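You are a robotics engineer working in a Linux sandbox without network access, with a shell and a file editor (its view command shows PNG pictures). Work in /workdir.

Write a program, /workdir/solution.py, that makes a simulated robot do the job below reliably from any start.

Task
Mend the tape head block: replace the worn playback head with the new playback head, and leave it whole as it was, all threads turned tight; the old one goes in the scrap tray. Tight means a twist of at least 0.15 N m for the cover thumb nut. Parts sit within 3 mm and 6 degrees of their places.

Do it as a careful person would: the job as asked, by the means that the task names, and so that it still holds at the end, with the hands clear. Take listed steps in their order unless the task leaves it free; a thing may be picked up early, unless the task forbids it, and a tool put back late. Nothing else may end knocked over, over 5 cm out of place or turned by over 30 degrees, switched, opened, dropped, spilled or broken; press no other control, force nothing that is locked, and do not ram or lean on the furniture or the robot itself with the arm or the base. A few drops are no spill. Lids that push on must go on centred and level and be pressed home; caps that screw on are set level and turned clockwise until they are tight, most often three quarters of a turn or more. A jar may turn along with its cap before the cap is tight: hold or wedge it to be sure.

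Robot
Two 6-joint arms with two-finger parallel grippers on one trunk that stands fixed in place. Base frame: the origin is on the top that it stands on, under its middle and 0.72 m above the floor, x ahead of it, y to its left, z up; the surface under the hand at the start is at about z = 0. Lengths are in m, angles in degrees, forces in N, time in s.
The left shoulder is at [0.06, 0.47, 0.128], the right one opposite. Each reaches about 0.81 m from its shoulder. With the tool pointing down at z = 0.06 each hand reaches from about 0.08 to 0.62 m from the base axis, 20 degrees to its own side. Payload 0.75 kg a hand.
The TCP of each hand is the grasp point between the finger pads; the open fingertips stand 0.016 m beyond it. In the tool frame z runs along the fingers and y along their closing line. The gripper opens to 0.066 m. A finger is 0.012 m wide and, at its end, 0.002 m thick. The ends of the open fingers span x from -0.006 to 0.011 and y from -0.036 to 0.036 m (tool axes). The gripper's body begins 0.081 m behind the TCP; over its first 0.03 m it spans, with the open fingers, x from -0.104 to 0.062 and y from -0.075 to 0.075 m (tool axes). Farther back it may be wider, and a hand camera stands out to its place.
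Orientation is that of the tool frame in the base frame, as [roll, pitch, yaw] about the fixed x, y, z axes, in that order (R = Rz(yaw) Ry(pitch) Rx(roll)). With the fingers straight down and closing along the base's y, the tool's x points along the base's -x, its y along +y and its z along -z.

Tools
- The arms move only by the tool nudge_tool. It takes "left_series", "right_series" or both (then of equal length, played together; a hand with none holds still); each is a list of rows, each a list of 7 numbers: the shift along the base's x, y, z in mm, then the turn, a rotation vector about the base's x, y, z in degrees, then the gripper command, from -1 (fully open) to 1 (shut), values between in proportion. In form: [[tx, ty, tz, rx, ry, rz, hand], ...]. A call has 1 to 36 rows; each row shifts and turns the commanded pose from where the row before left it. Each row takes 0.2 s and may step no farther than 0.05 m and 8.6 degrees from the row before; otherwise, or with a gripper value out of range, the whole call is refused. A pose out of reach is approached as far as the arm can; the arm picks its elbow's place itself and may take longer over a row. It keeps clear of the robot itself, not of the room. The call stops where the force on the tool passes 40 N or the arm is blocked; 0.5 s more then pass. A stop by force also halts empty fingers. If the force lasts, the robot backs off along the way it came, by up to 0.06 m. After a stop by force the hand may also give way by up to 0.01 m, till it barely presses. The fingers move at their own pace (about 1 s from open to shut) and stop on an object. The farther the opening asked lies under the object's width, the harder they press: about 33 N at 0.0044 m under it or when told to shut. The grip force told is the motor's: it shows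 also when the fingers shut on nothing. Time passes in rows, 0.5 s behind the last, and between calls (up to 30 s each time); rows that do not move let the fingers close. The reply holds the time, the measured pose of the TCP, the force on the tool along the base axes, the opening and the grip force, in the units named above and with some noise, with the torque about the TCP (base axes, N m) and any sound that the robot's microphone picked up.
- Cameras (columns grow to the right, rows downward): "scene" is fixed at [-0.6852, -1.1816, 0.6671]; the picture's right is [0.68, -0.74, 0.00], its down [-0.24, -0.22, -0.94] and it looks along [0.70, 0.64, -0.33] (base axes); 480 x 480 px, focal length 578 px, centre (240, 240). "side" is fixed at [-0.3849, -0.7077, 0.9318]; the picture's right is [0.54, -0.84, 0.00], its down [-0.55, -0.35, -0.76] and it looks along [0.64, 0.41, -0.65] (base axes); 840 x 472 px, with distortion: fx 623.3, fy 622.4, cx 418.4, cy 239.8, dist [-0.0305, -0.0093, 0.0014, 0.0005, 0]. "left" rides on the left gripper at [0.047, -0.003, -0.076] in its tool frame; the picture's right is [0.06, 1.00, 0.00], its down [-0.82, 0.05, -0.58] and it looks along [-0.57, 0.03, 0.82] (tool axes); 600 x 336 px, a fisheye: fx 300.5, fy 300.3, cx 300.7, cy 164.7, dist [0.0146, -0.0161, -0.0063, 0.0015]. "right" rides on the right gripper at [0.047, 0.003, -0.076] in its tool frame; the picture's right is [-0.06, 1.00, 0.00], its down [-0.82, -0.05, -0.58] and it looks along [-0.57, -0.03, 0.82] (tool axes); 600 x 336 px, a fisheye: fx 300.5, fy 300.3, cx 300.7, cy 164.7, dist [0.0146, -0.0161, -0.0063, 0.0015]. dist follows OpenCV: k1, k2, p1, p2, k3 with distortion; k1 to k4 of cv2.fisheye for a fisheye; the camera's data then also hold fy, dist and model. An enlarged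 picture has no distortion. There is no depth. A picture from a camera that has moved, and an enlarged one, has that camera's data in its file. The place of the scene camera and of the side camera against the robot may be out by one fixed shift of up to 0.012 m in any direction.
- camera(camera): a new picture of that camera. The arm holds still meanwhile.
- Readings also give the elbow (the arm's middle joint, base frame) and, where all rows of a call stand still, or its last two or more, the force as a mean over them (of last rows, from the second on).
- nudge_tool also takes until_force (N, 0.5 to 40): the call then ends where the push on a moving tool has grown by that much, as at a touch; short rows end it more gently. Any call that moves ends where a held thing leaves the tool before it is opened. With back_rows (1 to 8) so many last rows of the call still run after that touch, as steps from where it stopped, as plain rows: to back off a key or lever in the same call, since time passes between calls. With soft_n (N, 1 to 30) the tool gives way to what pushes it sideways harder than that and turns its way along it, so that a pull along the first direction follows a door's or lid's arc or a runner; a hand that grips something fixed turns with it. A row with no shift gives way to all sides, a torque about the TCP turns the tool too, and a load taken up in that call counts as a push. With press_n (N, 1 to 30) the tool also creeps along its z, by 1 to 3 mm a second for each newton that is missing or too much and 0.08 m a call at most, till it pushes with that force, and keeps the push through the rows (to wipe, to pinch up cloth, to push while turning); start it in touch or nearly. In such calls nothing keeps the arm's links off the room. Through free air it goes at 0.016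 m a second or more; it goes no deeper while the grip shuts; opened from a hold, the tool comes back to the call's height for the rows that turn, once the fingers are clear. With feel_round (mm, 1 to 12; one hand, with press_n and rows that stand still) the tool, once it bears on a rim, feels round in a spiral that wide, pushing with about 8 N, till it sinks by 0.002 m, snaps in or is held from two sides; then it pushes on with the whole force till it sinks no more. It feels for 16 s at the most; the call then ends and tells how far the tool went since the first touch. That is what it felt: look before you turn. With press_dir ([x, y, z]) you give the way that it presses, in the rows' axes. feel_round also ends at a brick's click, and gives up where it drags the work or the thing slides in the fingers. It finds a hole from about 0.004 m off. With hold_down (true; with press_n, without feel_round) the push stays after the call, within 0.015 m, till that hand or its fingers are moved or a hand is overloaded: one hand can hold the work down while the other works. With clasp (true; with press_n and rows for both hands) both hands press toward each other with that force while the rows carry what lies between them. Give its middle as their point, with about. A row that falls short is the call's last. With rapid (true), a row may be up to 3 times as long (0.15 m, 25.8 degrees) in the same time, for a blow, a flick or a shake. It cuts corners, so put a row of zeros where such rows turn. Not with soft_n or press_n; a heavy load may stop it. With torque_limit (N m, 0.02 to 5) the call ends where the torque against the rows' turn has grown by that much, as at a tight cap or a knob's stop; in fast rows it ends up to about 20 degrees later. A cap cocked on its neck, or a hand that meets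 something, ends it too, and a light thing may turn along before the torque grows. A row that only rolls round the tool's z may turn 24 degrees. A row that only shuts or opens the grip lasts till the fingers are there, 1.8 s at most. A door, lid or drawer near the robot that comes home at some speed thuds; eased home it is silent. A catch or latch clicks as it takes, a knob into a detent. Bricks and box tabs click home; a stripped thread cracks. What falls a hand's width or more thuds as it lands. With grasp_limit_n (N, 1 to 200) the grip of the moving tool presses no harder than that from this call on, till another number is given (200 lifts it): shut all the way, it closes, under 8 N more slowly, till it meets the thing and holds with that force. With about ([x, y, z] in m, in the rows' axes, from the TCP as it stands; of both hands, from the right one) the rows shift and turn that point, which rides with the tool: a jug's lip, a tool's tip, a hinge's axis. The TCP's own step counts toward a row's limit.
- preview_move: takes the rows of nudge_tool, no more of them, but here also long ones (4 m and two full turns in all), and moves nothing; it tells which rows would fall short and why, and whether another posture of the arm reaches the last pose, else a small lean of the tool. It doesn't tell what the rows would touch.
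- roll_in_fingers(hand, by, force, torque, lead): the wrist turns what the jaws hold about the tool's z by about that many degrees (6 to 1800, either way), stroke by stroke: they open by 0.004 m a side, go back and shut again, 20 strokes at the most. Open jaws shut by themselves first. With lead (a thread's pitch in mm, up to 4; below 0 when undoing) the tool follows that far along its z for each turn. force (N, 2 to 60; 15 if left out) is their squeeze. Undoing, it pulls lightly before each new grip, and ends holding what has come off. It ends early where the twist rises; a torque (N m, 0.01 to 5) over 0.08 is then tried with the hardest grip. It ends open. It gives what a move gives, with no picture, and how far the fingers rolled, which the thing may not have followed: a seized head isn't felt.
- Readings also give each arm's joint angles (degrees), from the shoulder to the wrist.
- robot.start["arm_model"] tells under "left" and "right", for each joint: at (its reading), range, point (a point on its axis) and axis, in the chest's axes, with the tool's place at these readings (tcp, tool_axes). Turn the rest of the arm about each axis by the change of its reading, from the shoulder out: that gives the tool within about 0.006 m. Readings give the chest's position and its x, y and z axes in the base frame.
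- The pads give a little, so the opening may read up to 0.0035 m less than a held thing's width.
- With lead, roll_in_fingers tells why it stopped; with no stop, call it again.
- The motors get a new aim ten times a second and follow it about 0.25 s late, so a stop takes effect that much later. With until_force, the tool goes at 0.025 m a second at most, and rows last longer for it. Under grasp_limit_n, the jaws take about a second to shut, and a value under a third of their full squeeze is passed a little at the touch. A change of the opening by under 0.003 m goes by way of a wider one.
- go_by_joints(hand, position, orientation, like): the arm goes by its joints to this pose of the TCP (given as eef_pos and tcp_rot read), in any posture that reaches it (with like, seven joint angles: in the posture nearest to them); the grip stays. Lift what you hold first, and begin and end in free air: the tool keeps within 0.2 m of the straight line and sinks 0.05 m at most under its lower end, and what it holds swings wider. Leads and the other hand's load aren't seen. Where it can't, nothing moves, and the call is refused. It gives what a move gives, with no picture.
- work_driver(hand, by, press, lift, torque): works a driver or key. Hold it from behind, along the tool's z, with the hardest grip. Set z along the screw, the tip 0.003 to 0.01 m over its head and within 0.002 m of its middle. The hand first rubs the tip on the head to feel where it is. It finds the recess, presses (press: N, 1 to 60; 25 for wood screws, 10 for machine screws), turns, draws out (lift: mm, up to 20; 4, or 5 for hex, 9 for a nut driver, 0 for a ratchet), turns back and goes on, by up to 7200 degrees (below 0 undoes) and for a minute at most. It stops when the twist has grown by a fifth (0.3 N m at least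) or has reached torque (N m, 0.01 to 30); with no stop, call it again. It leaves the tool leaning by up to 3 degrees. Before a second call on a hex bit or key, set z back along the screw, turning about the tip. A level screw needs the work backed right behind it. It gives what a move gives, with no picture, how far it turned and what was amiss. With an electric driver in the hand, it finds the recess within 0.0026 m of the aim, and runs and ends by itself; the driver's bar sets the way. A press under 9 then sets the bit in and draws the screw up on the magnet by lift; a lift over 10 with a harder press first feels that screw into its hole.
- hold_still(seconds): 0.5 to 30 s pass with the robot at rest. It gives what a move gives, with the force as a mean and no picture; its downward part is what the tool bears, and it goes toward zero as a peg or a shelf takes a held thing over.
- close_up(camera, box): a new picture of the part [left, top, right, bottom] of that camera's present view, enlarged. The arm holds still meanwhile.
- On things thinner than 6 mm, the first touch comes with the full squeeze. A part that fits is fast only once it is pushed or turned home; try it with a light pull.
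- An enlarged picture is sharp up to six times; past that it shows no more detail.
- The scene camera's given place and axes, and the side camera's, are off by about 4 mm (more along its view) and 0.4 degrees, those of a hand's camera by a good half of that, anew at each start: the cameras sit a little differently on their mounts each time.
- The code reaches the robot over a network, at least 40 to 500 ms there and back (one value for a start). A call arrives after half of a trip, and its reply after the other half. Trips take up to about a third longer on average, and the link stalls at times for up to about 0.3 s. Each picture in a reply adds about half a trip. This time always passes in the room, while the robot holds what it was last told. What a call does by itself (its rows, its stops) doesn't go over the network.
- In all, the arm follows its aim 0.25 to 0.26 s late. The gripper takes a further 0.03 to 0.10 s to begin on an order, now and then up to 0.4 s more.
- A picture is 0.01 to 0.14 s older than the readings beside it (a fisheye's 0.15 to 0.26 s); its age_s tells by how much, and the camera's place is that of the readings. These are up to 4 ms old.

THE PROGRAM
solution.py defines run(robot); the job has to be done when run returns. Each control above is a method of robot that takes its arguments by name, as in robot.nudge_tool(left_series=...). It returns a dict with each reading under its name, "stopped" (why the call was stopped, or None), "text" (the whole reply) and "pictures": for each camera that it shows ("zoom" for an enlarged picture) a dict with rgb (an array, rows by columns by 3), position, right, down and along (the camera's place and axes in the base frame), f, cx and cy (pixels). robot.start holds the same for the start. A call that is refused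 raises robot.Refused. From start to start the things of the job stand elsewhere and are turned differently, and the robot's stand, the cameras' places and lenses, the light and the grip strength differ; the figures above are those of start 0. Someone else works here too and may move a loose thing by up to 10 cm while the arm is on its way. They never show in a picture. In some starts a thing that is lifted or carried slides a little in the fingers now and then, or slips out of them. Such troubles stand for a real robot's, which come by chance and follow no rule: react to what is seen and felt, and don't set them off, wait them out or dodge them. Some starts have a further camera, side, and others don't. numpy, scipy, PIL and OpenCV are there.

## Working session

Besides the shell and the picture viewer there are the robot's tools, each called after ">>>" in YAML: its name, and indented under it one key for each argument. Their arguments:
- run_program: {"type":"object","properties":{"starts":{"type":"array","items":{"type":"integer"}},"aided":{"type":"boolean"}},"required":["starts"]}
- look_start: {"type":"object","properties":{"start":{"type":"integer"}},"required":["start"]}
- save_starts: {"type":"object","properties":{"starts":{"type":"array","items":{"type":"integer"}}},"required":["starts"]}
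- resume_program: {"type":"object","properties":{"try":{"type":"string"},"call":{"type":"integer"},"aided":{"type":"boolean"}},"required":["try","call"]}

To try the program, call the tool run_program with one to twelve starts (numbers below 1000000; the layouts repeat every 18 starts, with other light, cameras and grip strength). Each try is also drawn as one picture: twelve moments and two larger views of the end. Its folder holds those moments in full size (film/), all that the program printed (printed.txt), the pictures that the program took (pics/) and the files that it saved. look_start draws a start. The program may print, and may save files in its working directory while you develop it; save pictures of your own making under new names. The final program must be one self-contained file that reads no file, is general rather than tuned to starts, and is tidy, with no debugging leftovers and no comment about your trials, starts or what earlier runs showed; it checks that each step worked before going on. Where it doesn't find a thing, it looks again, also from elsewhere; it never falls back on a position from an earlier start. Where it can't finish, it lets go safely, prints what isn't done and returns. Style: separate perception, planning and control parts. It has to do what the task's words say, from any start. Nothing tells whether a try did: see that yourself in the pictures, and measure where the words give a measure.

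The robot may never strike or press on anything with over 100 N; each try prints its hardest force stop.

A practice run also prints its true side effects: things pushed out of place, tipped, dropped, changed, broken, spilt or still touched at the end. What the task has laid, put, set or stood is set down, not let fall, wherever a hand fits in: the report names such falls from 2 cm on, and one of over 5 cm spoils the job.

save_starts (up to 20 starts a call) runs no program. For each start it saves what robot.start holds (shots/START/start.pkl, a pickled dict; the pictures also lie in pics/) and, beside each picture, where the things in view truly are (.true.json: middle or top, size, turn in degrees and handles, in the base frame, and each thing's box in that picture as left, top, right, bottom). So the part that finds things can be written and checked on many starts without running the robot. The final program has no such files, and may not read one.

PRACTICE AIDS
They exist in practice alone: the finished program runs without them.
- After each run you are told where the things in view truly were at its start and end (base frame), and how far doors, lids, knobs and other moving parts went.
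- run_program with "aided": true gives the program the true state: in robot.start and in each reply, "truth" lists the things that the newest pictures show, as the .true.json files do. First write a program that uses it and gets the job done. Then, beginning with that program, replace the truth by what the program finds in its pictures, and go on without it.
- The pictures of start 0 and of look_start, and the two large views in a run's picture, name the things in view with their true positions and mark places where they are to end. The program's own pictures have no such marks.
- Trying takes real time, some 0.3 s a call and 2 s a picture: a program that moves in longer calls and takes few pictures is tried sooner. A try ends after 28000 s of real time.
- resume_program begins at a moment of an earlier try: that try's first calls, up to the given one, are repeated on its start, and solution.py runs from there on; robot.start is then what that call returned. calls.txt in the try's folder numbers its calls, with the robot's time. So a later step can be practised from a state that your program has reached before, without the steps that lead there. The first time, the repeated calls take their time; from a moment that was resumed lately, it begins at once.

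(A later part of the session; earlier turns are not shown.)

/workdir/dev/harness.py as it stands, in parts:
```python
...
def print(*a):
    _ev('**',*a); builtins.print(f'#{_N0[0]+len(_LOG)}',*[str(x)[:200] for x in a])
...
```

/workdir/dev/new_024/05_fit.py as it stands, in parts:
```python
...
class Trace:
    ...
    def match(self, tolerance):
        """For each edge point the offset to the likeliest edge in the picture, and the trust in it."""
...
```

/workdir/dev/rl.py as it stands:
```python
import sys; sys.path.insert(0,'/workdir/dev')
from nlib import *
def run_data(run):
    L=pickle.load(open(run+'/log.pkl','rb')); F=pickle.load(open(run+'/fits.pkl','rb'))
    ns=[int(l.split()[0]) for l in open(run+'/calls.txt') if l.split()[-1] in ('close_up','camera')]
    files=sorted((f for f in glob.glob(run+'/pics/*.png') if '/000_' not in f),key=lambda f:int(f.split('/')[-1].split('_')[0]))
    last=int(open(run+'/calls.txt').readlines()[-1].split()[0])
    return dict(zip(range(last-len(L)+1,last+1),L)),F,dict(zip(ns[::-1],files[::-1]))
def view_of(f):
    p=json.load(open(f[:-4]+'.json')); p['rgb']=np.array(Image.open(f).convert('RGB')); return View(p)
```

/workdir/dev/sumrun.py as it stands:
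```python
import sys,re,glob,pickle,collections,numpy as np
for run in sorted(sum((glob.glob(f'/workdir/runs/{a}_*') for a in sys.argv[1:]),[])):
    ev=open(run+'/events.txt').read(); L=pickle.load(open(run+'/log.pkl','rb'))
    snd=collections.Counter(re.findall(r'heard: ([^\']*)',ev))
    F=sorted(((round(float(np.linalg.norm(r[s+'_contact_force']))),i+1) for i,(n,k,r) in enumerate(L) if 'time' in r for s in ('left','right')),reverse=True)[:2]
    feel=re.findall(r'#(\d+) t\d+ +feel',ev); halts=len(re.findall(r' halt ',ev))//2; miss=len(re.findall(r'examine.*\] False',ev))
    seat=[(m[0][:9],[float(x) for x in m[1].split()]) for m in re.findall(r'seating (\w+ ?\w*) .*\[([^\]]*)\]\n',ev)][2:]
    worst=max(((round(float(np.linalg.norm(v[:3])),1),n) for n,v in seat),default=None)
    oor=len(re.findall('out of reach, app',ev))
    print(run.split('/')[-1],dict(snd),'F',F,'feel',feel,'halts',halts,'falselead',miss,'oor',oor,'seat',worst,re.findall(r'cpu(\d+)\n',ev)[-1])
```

```bash
cd /workdir; grep -h "held thing left\|slipped" runs/02[0-9]_*/printed.txt | cut -c1-110 | sort | awk '{ $1=""; print}' | cut -c1-60 | sort | uniq -c; grep -l "held thing left\|slipped" runs/0[12][0-9]_*/printed.txt; python3 dev/sumrun.py 028 029
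```

```text
      1  Could not fit the cover yet: stopped in row 8 (left hand): 
      1  Could not fit the cover yet: stopped in row 8 (right hand):
      1  Could not fit the cover yet: the cover has slipped out of t
      1  Could not fit the hum shield yet: stopped in row 10 (right 
      1  Could not fit the hum shield yet: stopped in row 7 (right h
      1  Could not take off the cover yet: stopped in row 1 (left ha
      1  Could not take off the cover yet: stopped in row 11 (right 
      1  Could not take off the cover yet: stopped in row 8 (right h
      1  Could not take off the cover yet: stopped in row 9 (right h
      1  Could not tighten the second nut yet: stopped in row 6 (rig
runs/020_start3/printed.txt
runs/024_start9/printed.txt
runs/027_start11/printed.txt
runs/027_start8/printed.txt
runs/028_start15/printed.txt
runs/029_start101/printed.txt
runs/029_start106/printed.txt
runs/029_start109/printed.txt
runs/029_start116/printed.txt
028_start12 {'pop': 1, 'snap': 1} F [(16, 218), (13, 286)] feel ['322'] halts 0 falselead 0 oor 0 seat (6.1, 'second nu') 113
028_start14 {'pop': 1, 'snap': 1} F [(15, 151), (14, 311)] feel [] halts 0 falselead 0 oor 0 seat (6.5, 'second nu') 107
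028_start15 {'thud': 1, 'pop': 1, 'snap': 1} F [(12, 280), (11, 451)] feel [] halts 1 falselead 0 oor 0 seat (6.4, 'second nu') 96
028_start2 {'pop': 1, 'snap': 1} F [(11, 58), (10, 191)] feel [] halts 1 falselead 0 oor 0 seat (6.7, 'second nu') 98
028_start35 {'pop': 1, 'snap': 1} F [(16, 227), (16, 225)] feel [] halts 0 falselead 0 oor 0 seat (6.3, 'second nu') 93
028_start4 {'pop': 1, 'snap': 1} F [(17, 173), (13, 439)] feel [] halts 1 falselead 0 oor 0 seat (6.5, 'second nu') 114
028_start5 {'pop': 1, 'snap': 1} F [(17, 156), (13, 191)] feel [] halts 0 falselead 0 oor 0 seat (6.5, 'first nut') 126
028_start6 {'pop': 1, 'snap': 1} F [(14, 183), (13, 239)] feel ['386'] halts 2 falselead 1 oor 0 seat (6.8, 'second nu') 169
029_start100 {'pop': 1, 'snap': 1} F [(13, 3), (12, 203)] feel [] halts 0 falselead 1 oor 0 seat (6.6, 'first nut') 126
029_start101 {} F [(10, 867), (10, 804)] feel [] halts 0 falselead 102 oor 0 seat None 549
029_start103 {'pop': 1, 'snap': 1} F [(13, 281), (13, 279)] feel ['280', '320'] halts 0 falselead 0 oor 2 seat (6.3, 'first nut') 130
029_start106 {'pop': 1, 'snap': 1} F [(13, 273), (13, 101)] feel [] halts 2 falselead 0 oor 0 seat (6.4, 'first nut') 132
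029_start108 {'pop': 1, 'snap': 1} F [(10, 288), (10, 209)] feel ['328'] halts 1 falselead 0 oor 0 seat (6.6, 'second nu') 117
029_start109 {'thud': 1, 'pop': 1, 'snap': 1} F [(12, 351), (12, 259)] feel [] halts 0 falselead 0 oor 0 seat (6.3, 'first nut') 120
029_start111 {'pop': 1, 'snap': 1} F [(16, 190), (16, 170)] feel [] halts 2 falselead 0 oor 0 seat (6.9, 'second nu') 128
029_start115 {'pop': 1, 'snap': 1} F [(16, 213), (15, 214)] feel [] halts 0 falselead 0 oor 0 seat (6.6, 'first nut') 109
029_start116 {} F [(13, 183), (13, 179)] feel [] halts 0 falselead 0 oor 0 seat None 73
029_start117 {'pop': 1, 'snap': 1} F [(16, 278), (16, 276)] feel ['322', '358'] halts 1 falselead 0 oor 0 seat (6.9, 'second nu') 133
029_start119 {'pop': 1, 'snap': 1} F [(15, 195), (14, 219)] feel [] halts 2 falselead 1 oor 1 seat (6.3, 'first nut') 145
029_start127 {'thud': 1, 'pop': 1, 'snap': 1} F [(12, 281), (12, 2)] feel [] halts 0 falselead 0 oor 0 seat (7.0, 'second nu') 100
```

```bash
cd /workdir; grep -n "thud" -B8 -A10 runs/029_start127/events.txt | sed 's/  */ /g' | cut -c1-220; cat runs/029_start127/printed.txt
```

```text
1-#0 t0 STEP clear the view cpu1
2:#1 t0 ! ['heard: thud'] None
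3-#3 t5 swing l 8 top 330 miss [1.1 0.7 0.1]
4-#4 t8 swing r 11 top 334 miss [1.4 0.8 1.5]
5-#5 t10 swing l 4 top 330 miss [-0.8 -0.2 -0.1]
6-#6 t12 swing r 5 top 331 miss [ 0.1 -0.4 -1.1]
7-#6 t12 STEP find the head block cpu1
8-#7 t15 swing l 8 top 330 miss [ 1.4 -0.1 -0.2]
9-#9 t18 swing l 4 top 300 miss [ 0.9 -1.7 -0.4]
10-#11 t21 swing l 4 top 300 miss [ 0.2 -0.7 0.4]
11-#13 t24 swing l 8 top 330 miss [ 0.5 -0.6 -0.3]
12-#14 t27 swing r 8 top 330 miss [-0.7 -0.5 -2.3]
#394 The first nut is tight: 0.31 N m.
#466 The second nut is tight: 0.32 N m.
#466 The head block is mended.
```

```bash
cd /workdir; for r in 020_start3 024_start9 027_start11 027_start8 028_start15 029_start106 029_start109; do echo == $r; grep -A14 "left the tool\|slipped" runs/$r/events.txt | grep -v "swing\|colour\|settle" | sed 's/  */ /g' | cut -c1-170 | head -14; done
```

```text
== 020_start3
#316 t675 ! [] stopped in row 10 (right hand): the held thing left the tool; the commanded pose is now the measured one
#316 t678 ** Could not fit the hum shield yet: stopped in row 10 (right hand): the held thing left the tool; the commanded pose is now the measured one.
#319 t682 touch 25 False short [-0.1 -1.6 10.9] F [-0.5, 0.7, -4.6]
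#328 t710 fits 0.62/108 0.73/69 0.57/155 0.87/75 0.62/108 0.60/119 0.87/75 0.73/69 0.63/124 0.87/75 0.73/69 0.69/124 0.64/115
#328 t710 see hum shield r True 0.68/70[-1.5 0.2 -0.7][-0.4 0.6 0.1] [ 259.2 -293.9 15.3] yaw102 up-0.00
#328 t710 see hum shield r True 0.59/155[-0.7 0.6 0.2][ 0.1 -0.3 0.1] [ 259.3 -293.6 15.5] yaw126 up-0.00
#328 t710 examine hum shield [ 239.2 -295.9 0. ] True [ 259.3 -293.6 15.6] yaw128 up-0.00 cpu5
#328 t710 plan hum shield right halt [ 228. -404. 0.] yaw0 up1.00 grip z [-0.6 0. -0.8] q [ 12. 10. 127. 8. 82. 8.] cpu0.7
== 024_start9
#340 t739 ! [] stopped in row 8 (right hand): the held thing left the tool; the commanded pose is now the measured one
#341 t742 ** Could not fit the cover yet: stopped in row 8 (right hand): the held thing left the tool; the commanded pose is now the measured one.
#351 t758 examine cover [341.1 -45.3 16. ] False 0.52/253 0.52/253 0.52/283 0.46/273 False cpu2
== 027_start11
#355 t884 ** Could not fit the cover yet: the cover has slipped out of the fingers.
#365 t904 fits 0.75/258 0.75/258 0.93/244 0.84/259
#365 t904 see cover l True 0.74/257[-1.1 0. -0.3][-0.1 -0.1 -0.1] [412. 135.3 -0.5] yaw-89 up1.00
#365 t904 see cover l True 0.81/259[ 0.3 -0.3 0.5][0.1 0.2 0.1] [411.7 135.1 -0.1] yaw-89 up1.00
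#365 t904 examine cover [411.5 134.5 0. ] True [411.7 135.1 -0. ] yaw-89 up1.00 cpu4
#365 t904 plan cover left final [195.9 -33.1 57.9] yaw-99 up1.00 grip z [ 0. 0. -1.] q [ -75. 36. 65. 0. 79. -156.] cpu0.1
#367 t912 see cover l True 0.76/180[ 0.4 0.2 -0.3][-0.3 0. 0.2] [411.9 134.8 -0.1] yaw-89 up1.00
--
#480 t1156 ! [] stopped in row 6 (right hand): the held thing left the tool; the commanded pose is now the measured one
#481 t1159 ** Could not tighten the second nut yet: stopped in row 6 (right hand): the held thing left the tool; the commanded pose is now the measured one.
#491 t1183 fits 0.58/57 0.58/57 0.63/57 0.70/58
#491 t1183 see second nut r True 0.55/58[ 2. -1. 0.][-0. -0. 0.2] [ 230. -333.5 0.7] yaw-31 up1.00
#491 t1183 see second nut r True 0.61/57[ 0.4 0.7 -0.8][-0. 0. 0.1] [ 230.8 -332.9 0.3] yaw-31 up1.00
#491 t1183 examine second nut [ 229.4 -333.7 0. ] True [ 230.8 -332.9 0.1] yaw-31 up1.00 cpu3
== 027_start8
#166 t477 ! [] stopped in row 11 (right hand): the held thing left the tool; the commanded pose is now the measured one
#167 t482 ** Could not take off the cover yet: stopped in row 11 (right hand): the held thing left the tool; the commanded pose is now the measured one.
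#177 t499 fits 0.77/214 0.77/214 0.83/250 0.91/226
#177 t499 see cover r True 0.72/196[-0.3 1.5 -0.1][-0.1 0.1 0.3] [ 269.4 -166.7 -1.7] yaw-133 up1.00
#177 t499 see cover r True 0.81/250[ 0.5 -0.5 1.4][-0. 0. -0.1] [ 268.9 -167.1 -1.4] yaw-133 up1.00
#177 t499 examine cover [ 269. -165.3 0. ] True [ 268.7 -167. -0.2] yaw-133 up1.00 cpu3
#177 t499 plan cover right final [ 228. -656. 0.] yaw150 up1.00 grip z [ 0. 0. -1.] q [-48. -4. 138. 0. 46. -18.] cpu0.2
#179 t504 see cover r True 0.78/182[0.5 0.2 0.1][-0.1 0. 0.2] [ 268.7 -167.2 -0.3] yaw-133 up1.00
== 028_start15
#166 t482 ! ['heard: thud'] stopped in row 9 (right hand): the held thing left the tool; the commanded pose is now the measured one
#167 t485 ** Could not take off the cover yet: stopped in row 9 (right hand): the held thing left the tool; the commanded pose is now the measured one.
#177 t508 fits 0.74/257 0.74/257 0.81/255 0.83/226
#177 t508 see cover r True 0.72/257[ 0.7 -1.1 0.5][ 0. 0. -0.1] [ 273.1 -511.5 -1. ] yaw92 up1.00
#177 t508 see cover r True 0.70/254[-0.4 0.4 0.1][ 0.2 0.1 -0.2] [ 272.8 -511.8 -0.8] yaw92 up1.00
#177 t508 examine cover [ 272.4 -511.5 0. ] True [ 272.6 -511.8 -0.2] yaw92 up1.00 cpu2
#177 t508 plan cover right final [ 264. -512. 0.] yaw60 up1.00 grip z [ 0. 0. -1.] q [-11. -12. 147. 0. 45. -71.] cpu0.2
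#179 t512 see cover r True 0.73/180[-0.3 0.2 0.2][-0.1 -0.1 -0.1] [ 272.5 -512. -0.2] yaw92 up1.00
== 029_start106
#326 t834 ! [] stopped in row 7 (right hand): the held thing left the tool; the commanded pose is now the measured one
#327 t838 ** Could not fit the hum shield yet: stopped in row 7 (right hand): the held thing left the tool; the commanded pose is now the measured one.
#337 t868 fits 0.74/103 0.76/69 0.59/118 0.74/123 0.74/103 0.70/87 0.87/90 0.76/69 0.59/119 0.87/90 0.48/127 0.45/171 0.57/168
#337 t868 see hum shield r True 0.72/102[-2. 1.2 -2.1][-0.3 -0.1 0. ] [ 252.6 -310.4 0.6] yaw-62 up1.00
#337 t868 see hum shield r True 0.70/87[-1.1 -0.2 -2.7][-0. 0. -0.1] [ 253. -310. 0.4] yaw-62 up1.00
#337 t868 examine hum shield [ 253.9 -309.4 0. ] True [ 252.9 -310.1 0.1] yaw-62 up1.00 cpu5
#337 t868 plan hum shield right final [261.6 -37.2 16.8] yaw-86 up1.00 grip z [ 0. 0. -1.] q [65. 29. 81. -0. 70. 61.] cpu0.1
#339 t875 see hum shield r True 0.68/90[ 0. 0. -3.2][-0. 0. 0.2] [ 252.7 -310.2 0.1] yaw-62 up1.00
== 029_start109
#314 t725 ! [] stopped in row 8 (left hand): the held thing left the tool; the commanded pose is now the measured one
#315 t729 ** Could not fit the cover yet: stopped in row 8 (left hand): the held thing left the tool; the commanded pose is now the measured one.
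#325 t747 fits 0.82/257 0.82/257 0.93/250 0.69/205
#325 t747 see cover l True 0.79/258[ 1. -0.2 0.5][-0.2 -0.4 0.1] [547.1 342.7 -0.6] yaw118 up1.00
#325 t747 see cover l True 0.65/205[-0. 0.2 0. ][ 0.1 -0. 0.1] [547. 342.7 -0.5] yaw118 up1.00
#325 t747 examine cover [547.1 343. 0. ] True [547. 342.7 -0.1] yaw118 up1.00 cpu4
#325 t747 plan cover left final [338.2 41.5 58. ] yaw72 up1.00 grip z [ 0. 0. -1.] q [ -57. 34. 69. -0. 78. -129.] cpu0.1
#327 t751 see cover l True 0.75/179[-0.8 -0.1 0.1][ 0.1 -0. 0. ] [547.3 342.3 -0.1] yaw118 up1.00
```

```bash
cd /workdir; cat > dev/slides.py <<'E'
import sys,re,glob,numpy as np
for run in sorted(sum((glob.glob(f'/workdir/runs/{a}_*') for a in sys.argv[1:]),[])):
    out=[];part=None;z0=None
    try: L=open(run+'/events.txt').read().splitlines()
    except: continue
    for l in L:
        m=re.match(r'#(\d+) t(\d+) +closed (\w+ ?[a-z]*) ',l)
        if m: part=m[3]; t0=int(m[2]); z0=None; k=0
        m=re.match(r'#(\d+) t(\d+) +see held \w (\w+) .*\[([^\]]*)\] yaw',l)
        if m:
            z=float(m[4].split()[2]); k+=1
            n=len(re.findall(r'\d\.\d\d/\d+',l))
            if m[3]=='False': out.append(f'#{m[1]} {part} k{k} notseen')
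            elif n>1: out.append(f'#{m[1]} {part} k{k} z{z0}->{z}')
            z0=z
        if '**' in l and ('left the tool' in l or 'slipped' in l): out.append(f'{l.split()[0]} {part} OUT after {int(l.split()[1][1:])-t0}s')
    print(run.split('/')[-1],out)
E
python3 dev/slides.py 020 021 022 023 024 025 026 027 028 029
```

```text
020_start0 ['#196 worn head k2 z34.5->32.9', '#289 cover k2 z24.3->31.2', '#394 second nut k2 z21.5->23.4']
020_start13 ['#175 hum shield k2 z44.7->50.3']
020_start17 ['#436 second nut k1 zNone->19.6']
020_start3 ['#316 hum shield OUT after 5s']
022_start17 []
022_start3 []
023_start0 []
024_start1 ['#101 first nut k2 z21.5->21.6', '#195 hum shield k2 z43.8->47.0', '#341 first nut k1 zNone->19.8']
024_start11 ['#297 new head k2 z34.5->44.0', '#358 cover k2 z22.6->25.8', '#458 second nut k2 z21.1->27.2']
024_start3 []
024_start9 ['#92 first nut k2 z19.4->19.5', '#149 second nut k2 z21.7->21.7', '#341 cover OUT after 5s', '#405 first nut k1 zNone->21.2']
025_start9 []
026_start9 []
027_start10 ['#439 first nut k1 zNone->20.9']
027_start11 ['#165 cover k2 z22.1->25.5', '#355 cover OUT after 2s', '#481 second nut OUT after 3s']
027_start14 []
027_start15 []
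027_start16 ['#291 new head k2 z12.0->11.9']
027_start17 ['#170 second nut k2 z22.0->22.1', '#434 second nut k1 zNone->22.3']
027_start7 ['#198 worn head k2 z34.4->35.8', '#283 cover k2 z23.0->28.0', '#316 first nut k1 zNone->21.0']
027_start8 ['#167 cover OUT after 7s', '#290 new head k1 zNone->13.8', '#292 new head k2 z13.8->13.9', '#370 hum shield k1 zNone->44.8', '#372 hum shield k2 z44.8->49.1']
028_start12 []
028_start14 []
028_start15 ['#167 cover OUT after 14s', '#336 cover k2 z22.9->29.6']
028_start2 ['#97 first nut k2 z20.2->20.3', '#208 worn head k2 z35.0->35.0', '#334 cover k2 z23.7->29.9']
028_start35 ['#136 second nut k2 z20.1->20.2', '#247 hum shield k1 zNone->42.7', '#377 second nut k1 zNone->20.2']
028_start4 []
028_start5 ['#315 first nut k1 zNone->21.3']
028_start6 ['#273 hum shield k1 zNone->-12.7', '#275 hum shield k2 z-12.7->-12.9']
029_start100 ['#338 first nut k1 zNone->19.9', '#340 first nut k2 z19.9->20.0', '#342 first nut k3 z20.0->20.1']
029_start101 ['#169 cover k1 notseen', '#171 cover OUT after 5s']
029_start103 ['#200 worn head k2 z35.2->35.2']
029_start106 ['#242 new head k1 zNone->12.8', '#244 new head k2 z12.8->12.8', '#327 hum shield OUT after 6s']
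029_start108 ['#201 worn head k2 z35.1->35.1', '#422 second nut k2 z20.1->20.2', '#424 second nut k3 z20.2->20.2']
029_start109 ['#315 cover OUT after 6s', '#337 cover k2 z23.8->26.6']
029_start111 ['#395 first nut k1 zNone->21.8', '#397 first nut k2 z21.8->21.8', '#399 first nut k3 z21.8->21.8']
029_start115 []
029_start116 ['#141 second nut k2 z21.5->21.6', '#161 cover OUT after 6s']
029_start117 ['#97 first nut k2 z21.0->21.2', '#383 first nut k3 z21.7->21.7']
029_start119 ['#300 new head k1 zNone->34.8']
029_start127 ['#89 first nut k2 z20.6->20.7', '#207 worn head k2 z34.5->34.5', '#341 first nut k1 zNone->20.8', '#408 second nut k1 zNone->19.7', '#410 second nut k2 z19.7->21.3']
```

```bash
cd /workdir; python3 dev/vf.py runs/029_start116 /tmp/a.png 0.6 165:  167: 169: 171: ; python3 dev/vf.py runs/029_start101 /tmp/b.png 0.6 169: 175: 179: ; cat dev/ck.py dev/nlib.py
```

```text
165 []
167 [(0, 568, np.float64(0.71)), (1, 568, np.float64(0.71)), (2, 568, np.float64(0.7))]
169 [(0, 568, np.float64(0.83)), (1, 568, np.float64(0.82))]
171 [(0, 568, np.float64(0.88))]
169 [(0, 568, np.float64(0.33)), (1, 568, np.float64(0.31)), (2, 568, np.float64(0.47))]
175 [(0, 3591, np.float64(0.25)), (1, 3591, np.float64(0.12))]
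179 [(0, 3591, np.float64(0.26))]
import sys; sys.path.insert(0,'/workdir/dev')
from rl import *
import nlib
class Un(pickle.Unpickler):
    def persistent_load(s,k): return None if k=='_robot' else getattr(nlib,k)
def ck(run,n=10**6):
    f=max((f for f in glob.glob(run+'/ck_*.pkl') if int(f.split('_')[-1][:-4])<=n),key=lambda f:int(f.split('_')[-1][:-4]))
    return Un(open(f,'rb')).load()[2]
def look_of(run,n,job,data=None):
    L,F,file=data or run_data(run); side=L[n][1]['camera']; r=next(L[i][2] for i in range(n,0,-1) if 'time' in L[i][2])
    limb=[l for l in job.planner.limbs if l.side==side][0]; f=file[n]
    p=json.load(open(f[:-4]+'.json')); p['rgb']=np.array(Image.open(f).convert('RGB'))
    return Look(p,limb,limb.chain.inverse(tool_reading(r,side)),r[side+'_finger_gap'])
import json, glob, pickle, os, sys, time
from PIL import Image
_here=os.path.dirname(os.path.abspath(__file__))
for _n in sorted(glob.glob(_here+'/new/*.py')):
    exec(compile(open(_n).read(), _n,'exec'))
np.set_printoptions(precision=2, suppress=True, linewidth=200)
STARTS=[0,1,3,7,8,9,10,11,13,15,16,17]
def load(s): return pickle.load(open(f'/workdir/runs/015_start{s}/shots.pkl','rb'))
def truths(D):
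    T={}
    for sh in [D['start']]+D['shots']:
        for t in sh['truth'] or []: T.setdefault(t['name'],t)
    return T
def yaw_of(p): return float(np.degrees(np.arctan2(p[1,0],p[0,0])))
def rgb_of(v): return np.clip(v.tone**2-8,0,255).astype(np.uint8)
def draw(view, items, scale=1.5, img=None):
    im=cv2.resize(rgb_of(view) if img is None else img,None,fx=scale,fy=scale,interpolation=cv2.INTER_CUBIC)
    for it in items:
        shape,pose,col=it[:3]
        t=Trace(view,shape,pose,it[3] if len(it)>3 else ())
        for p in t.pixels:
            q=((p+0.5)*scale-0.5)*16
            cv2.circle(im,(int(q[0]),int(q[1])),10,col,-1,cv2.LINE_AA,4)
    return im
def tile(ims,out,cols=3):
    H=max(i.shape[0] for i in ims);W=max(i.shape[1] for i in ims)
    rows=(len(ims)+cols-1)//cols; M=np.zeros((H*rows,W*cols,3),np.uint8)
    for k,i in enumerate(ims): M[(k//cols)*H:(k//cols)*H+i.shape[0],(k%cols)*W:(k%cols)*W+i.shape[1]]=i
    Image.fromarray(M).save(out)
def looks_of(D):
    w=World(); L={h:Limb(h,D['start'],w) for h in ('left','right')}
    out=[]
    for sh in D['shots']:
        q=sh['angles']*([-1,1,1,-1,1,-1] if sh['side']=='left' else 1)
        k=Look(sh['pic'],L[sh['side']],q,sh['gap']); k.tag=sh['tag']; out.append(k)
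    return w,L,out
```

View /tmp/a.png

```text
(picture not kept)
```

View /tmp/b.png

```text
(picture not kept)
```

```bash
cd /workdir; ls dev; diff -rq dev/new dev/new_024 | head -20; cat dev/rl.py; cat dev/sub.py; grep -n "grips(" dev/new/*.py
```

```text
a1.py
a2.py
body.py
body2.py
build.sh
bundle.py
ck.py
crop.py
errdata.pkl
ev.sh
f1.py
harness.py
j1.py
j2.py
k1.py
k2.py
k3.py
k4.py
k5.py
l1.py
lib.py
m.png
m1.py
m2.png
m2.py
maps.py
maps2.py
mont.py
new
new_020
new_024
nlib.py
parts.txt
rl.py
s1.py
scene0.png
scene1.png
side0.png
side1.png
side2.png
slides.py
src
sub.py
sumrun.py
t1.py
t10.py
t11.py
t2.py
t3.py
t4.py
t5.py
t6.py
t7.py
t8.py
t9.py
tr.py
vf.py
w013.pkl
xbase.py
xbuild.sh
Files dev/new/00_head.py and dev/new_024/00_head.py differ
Files dev/new/06_kin.py and dev/new_024/06_kin.py differ
Files dev/new/09_terrain.py and dev/new_024/09_terrain.py differ
Files dev/new/10_plan.py and dev/new_024/10_plan.py differ
Files dev/new/11_arm.py and dev/new_024/11_arm.py differ
Files dev/new/13_eyes.py and dev/new_024/13_eyes.py differ
Files dev/new/14_job.py and dev/new_024/14_job.py differ
import sys; sys.path.insert(0,'/workdir/dev')
from nlib import *
def run_data(run):
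    L=pickle.load(open(run+'/log.pkl','rb')); F=pickle.load(open(run+'/fits.pkl','rb'))
    ns=[int(l.split()[0]) for l in open(run+'/calls.txt') if l.split()[-1] in ('close_up','camera')]
    files=sorted((f for f in glob.glob(run+'/pics/*.png') if '/000_' not in f),key=lambda f:int(f.split('/')[-1].split('_')[0]))
    last=int(open(run+'/calls.txt').readlines()[-1].split()[0])
    return dict(zip(range(last-len(L)+1,last+1),L)),F,dict(zip(ns[::-1],files[::-1]))
def view_of(f):
    p=json.load(open(f[:-4]+'.json')); p['rgb']=np.array(Image.open(f).convert('RGB')); return View(p)
def sub(f,a,b):
    f='/workdir/dev/new/'+f if '/' not in f else f
    s=open(f).read(); assert s.count(a)==1,(f,a,s.count(a)); open(f,'w').write(s.replace(a,b))
dev/new/08_things.py:13:def grips(height, widths, leans):
dev/new/08_things.py:75:        head_grips = grips(22.5, {90: (21, 0), -90: (21, 0), 0: (21, 2), 180: (21, 2)}, leans)
dev/new/08_things.py:79:        shield_grips = grips(31.5, {90: (30, 0), -90: (30, 0), 0: (30, 2), 180: (30, 2)}, leans)
dev/new/08_things.py:81:        cover_grips = grips(10.5, {0: (15, 0), 180: (15, 0)}, (0, 25, -25))
dev/new/08_things.py:83:        nut_grips = grips(8.5, {heading: (20.5, 0) for heading in range(0, 360, 30)}, (0, 40, -40, 90, -90))
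```

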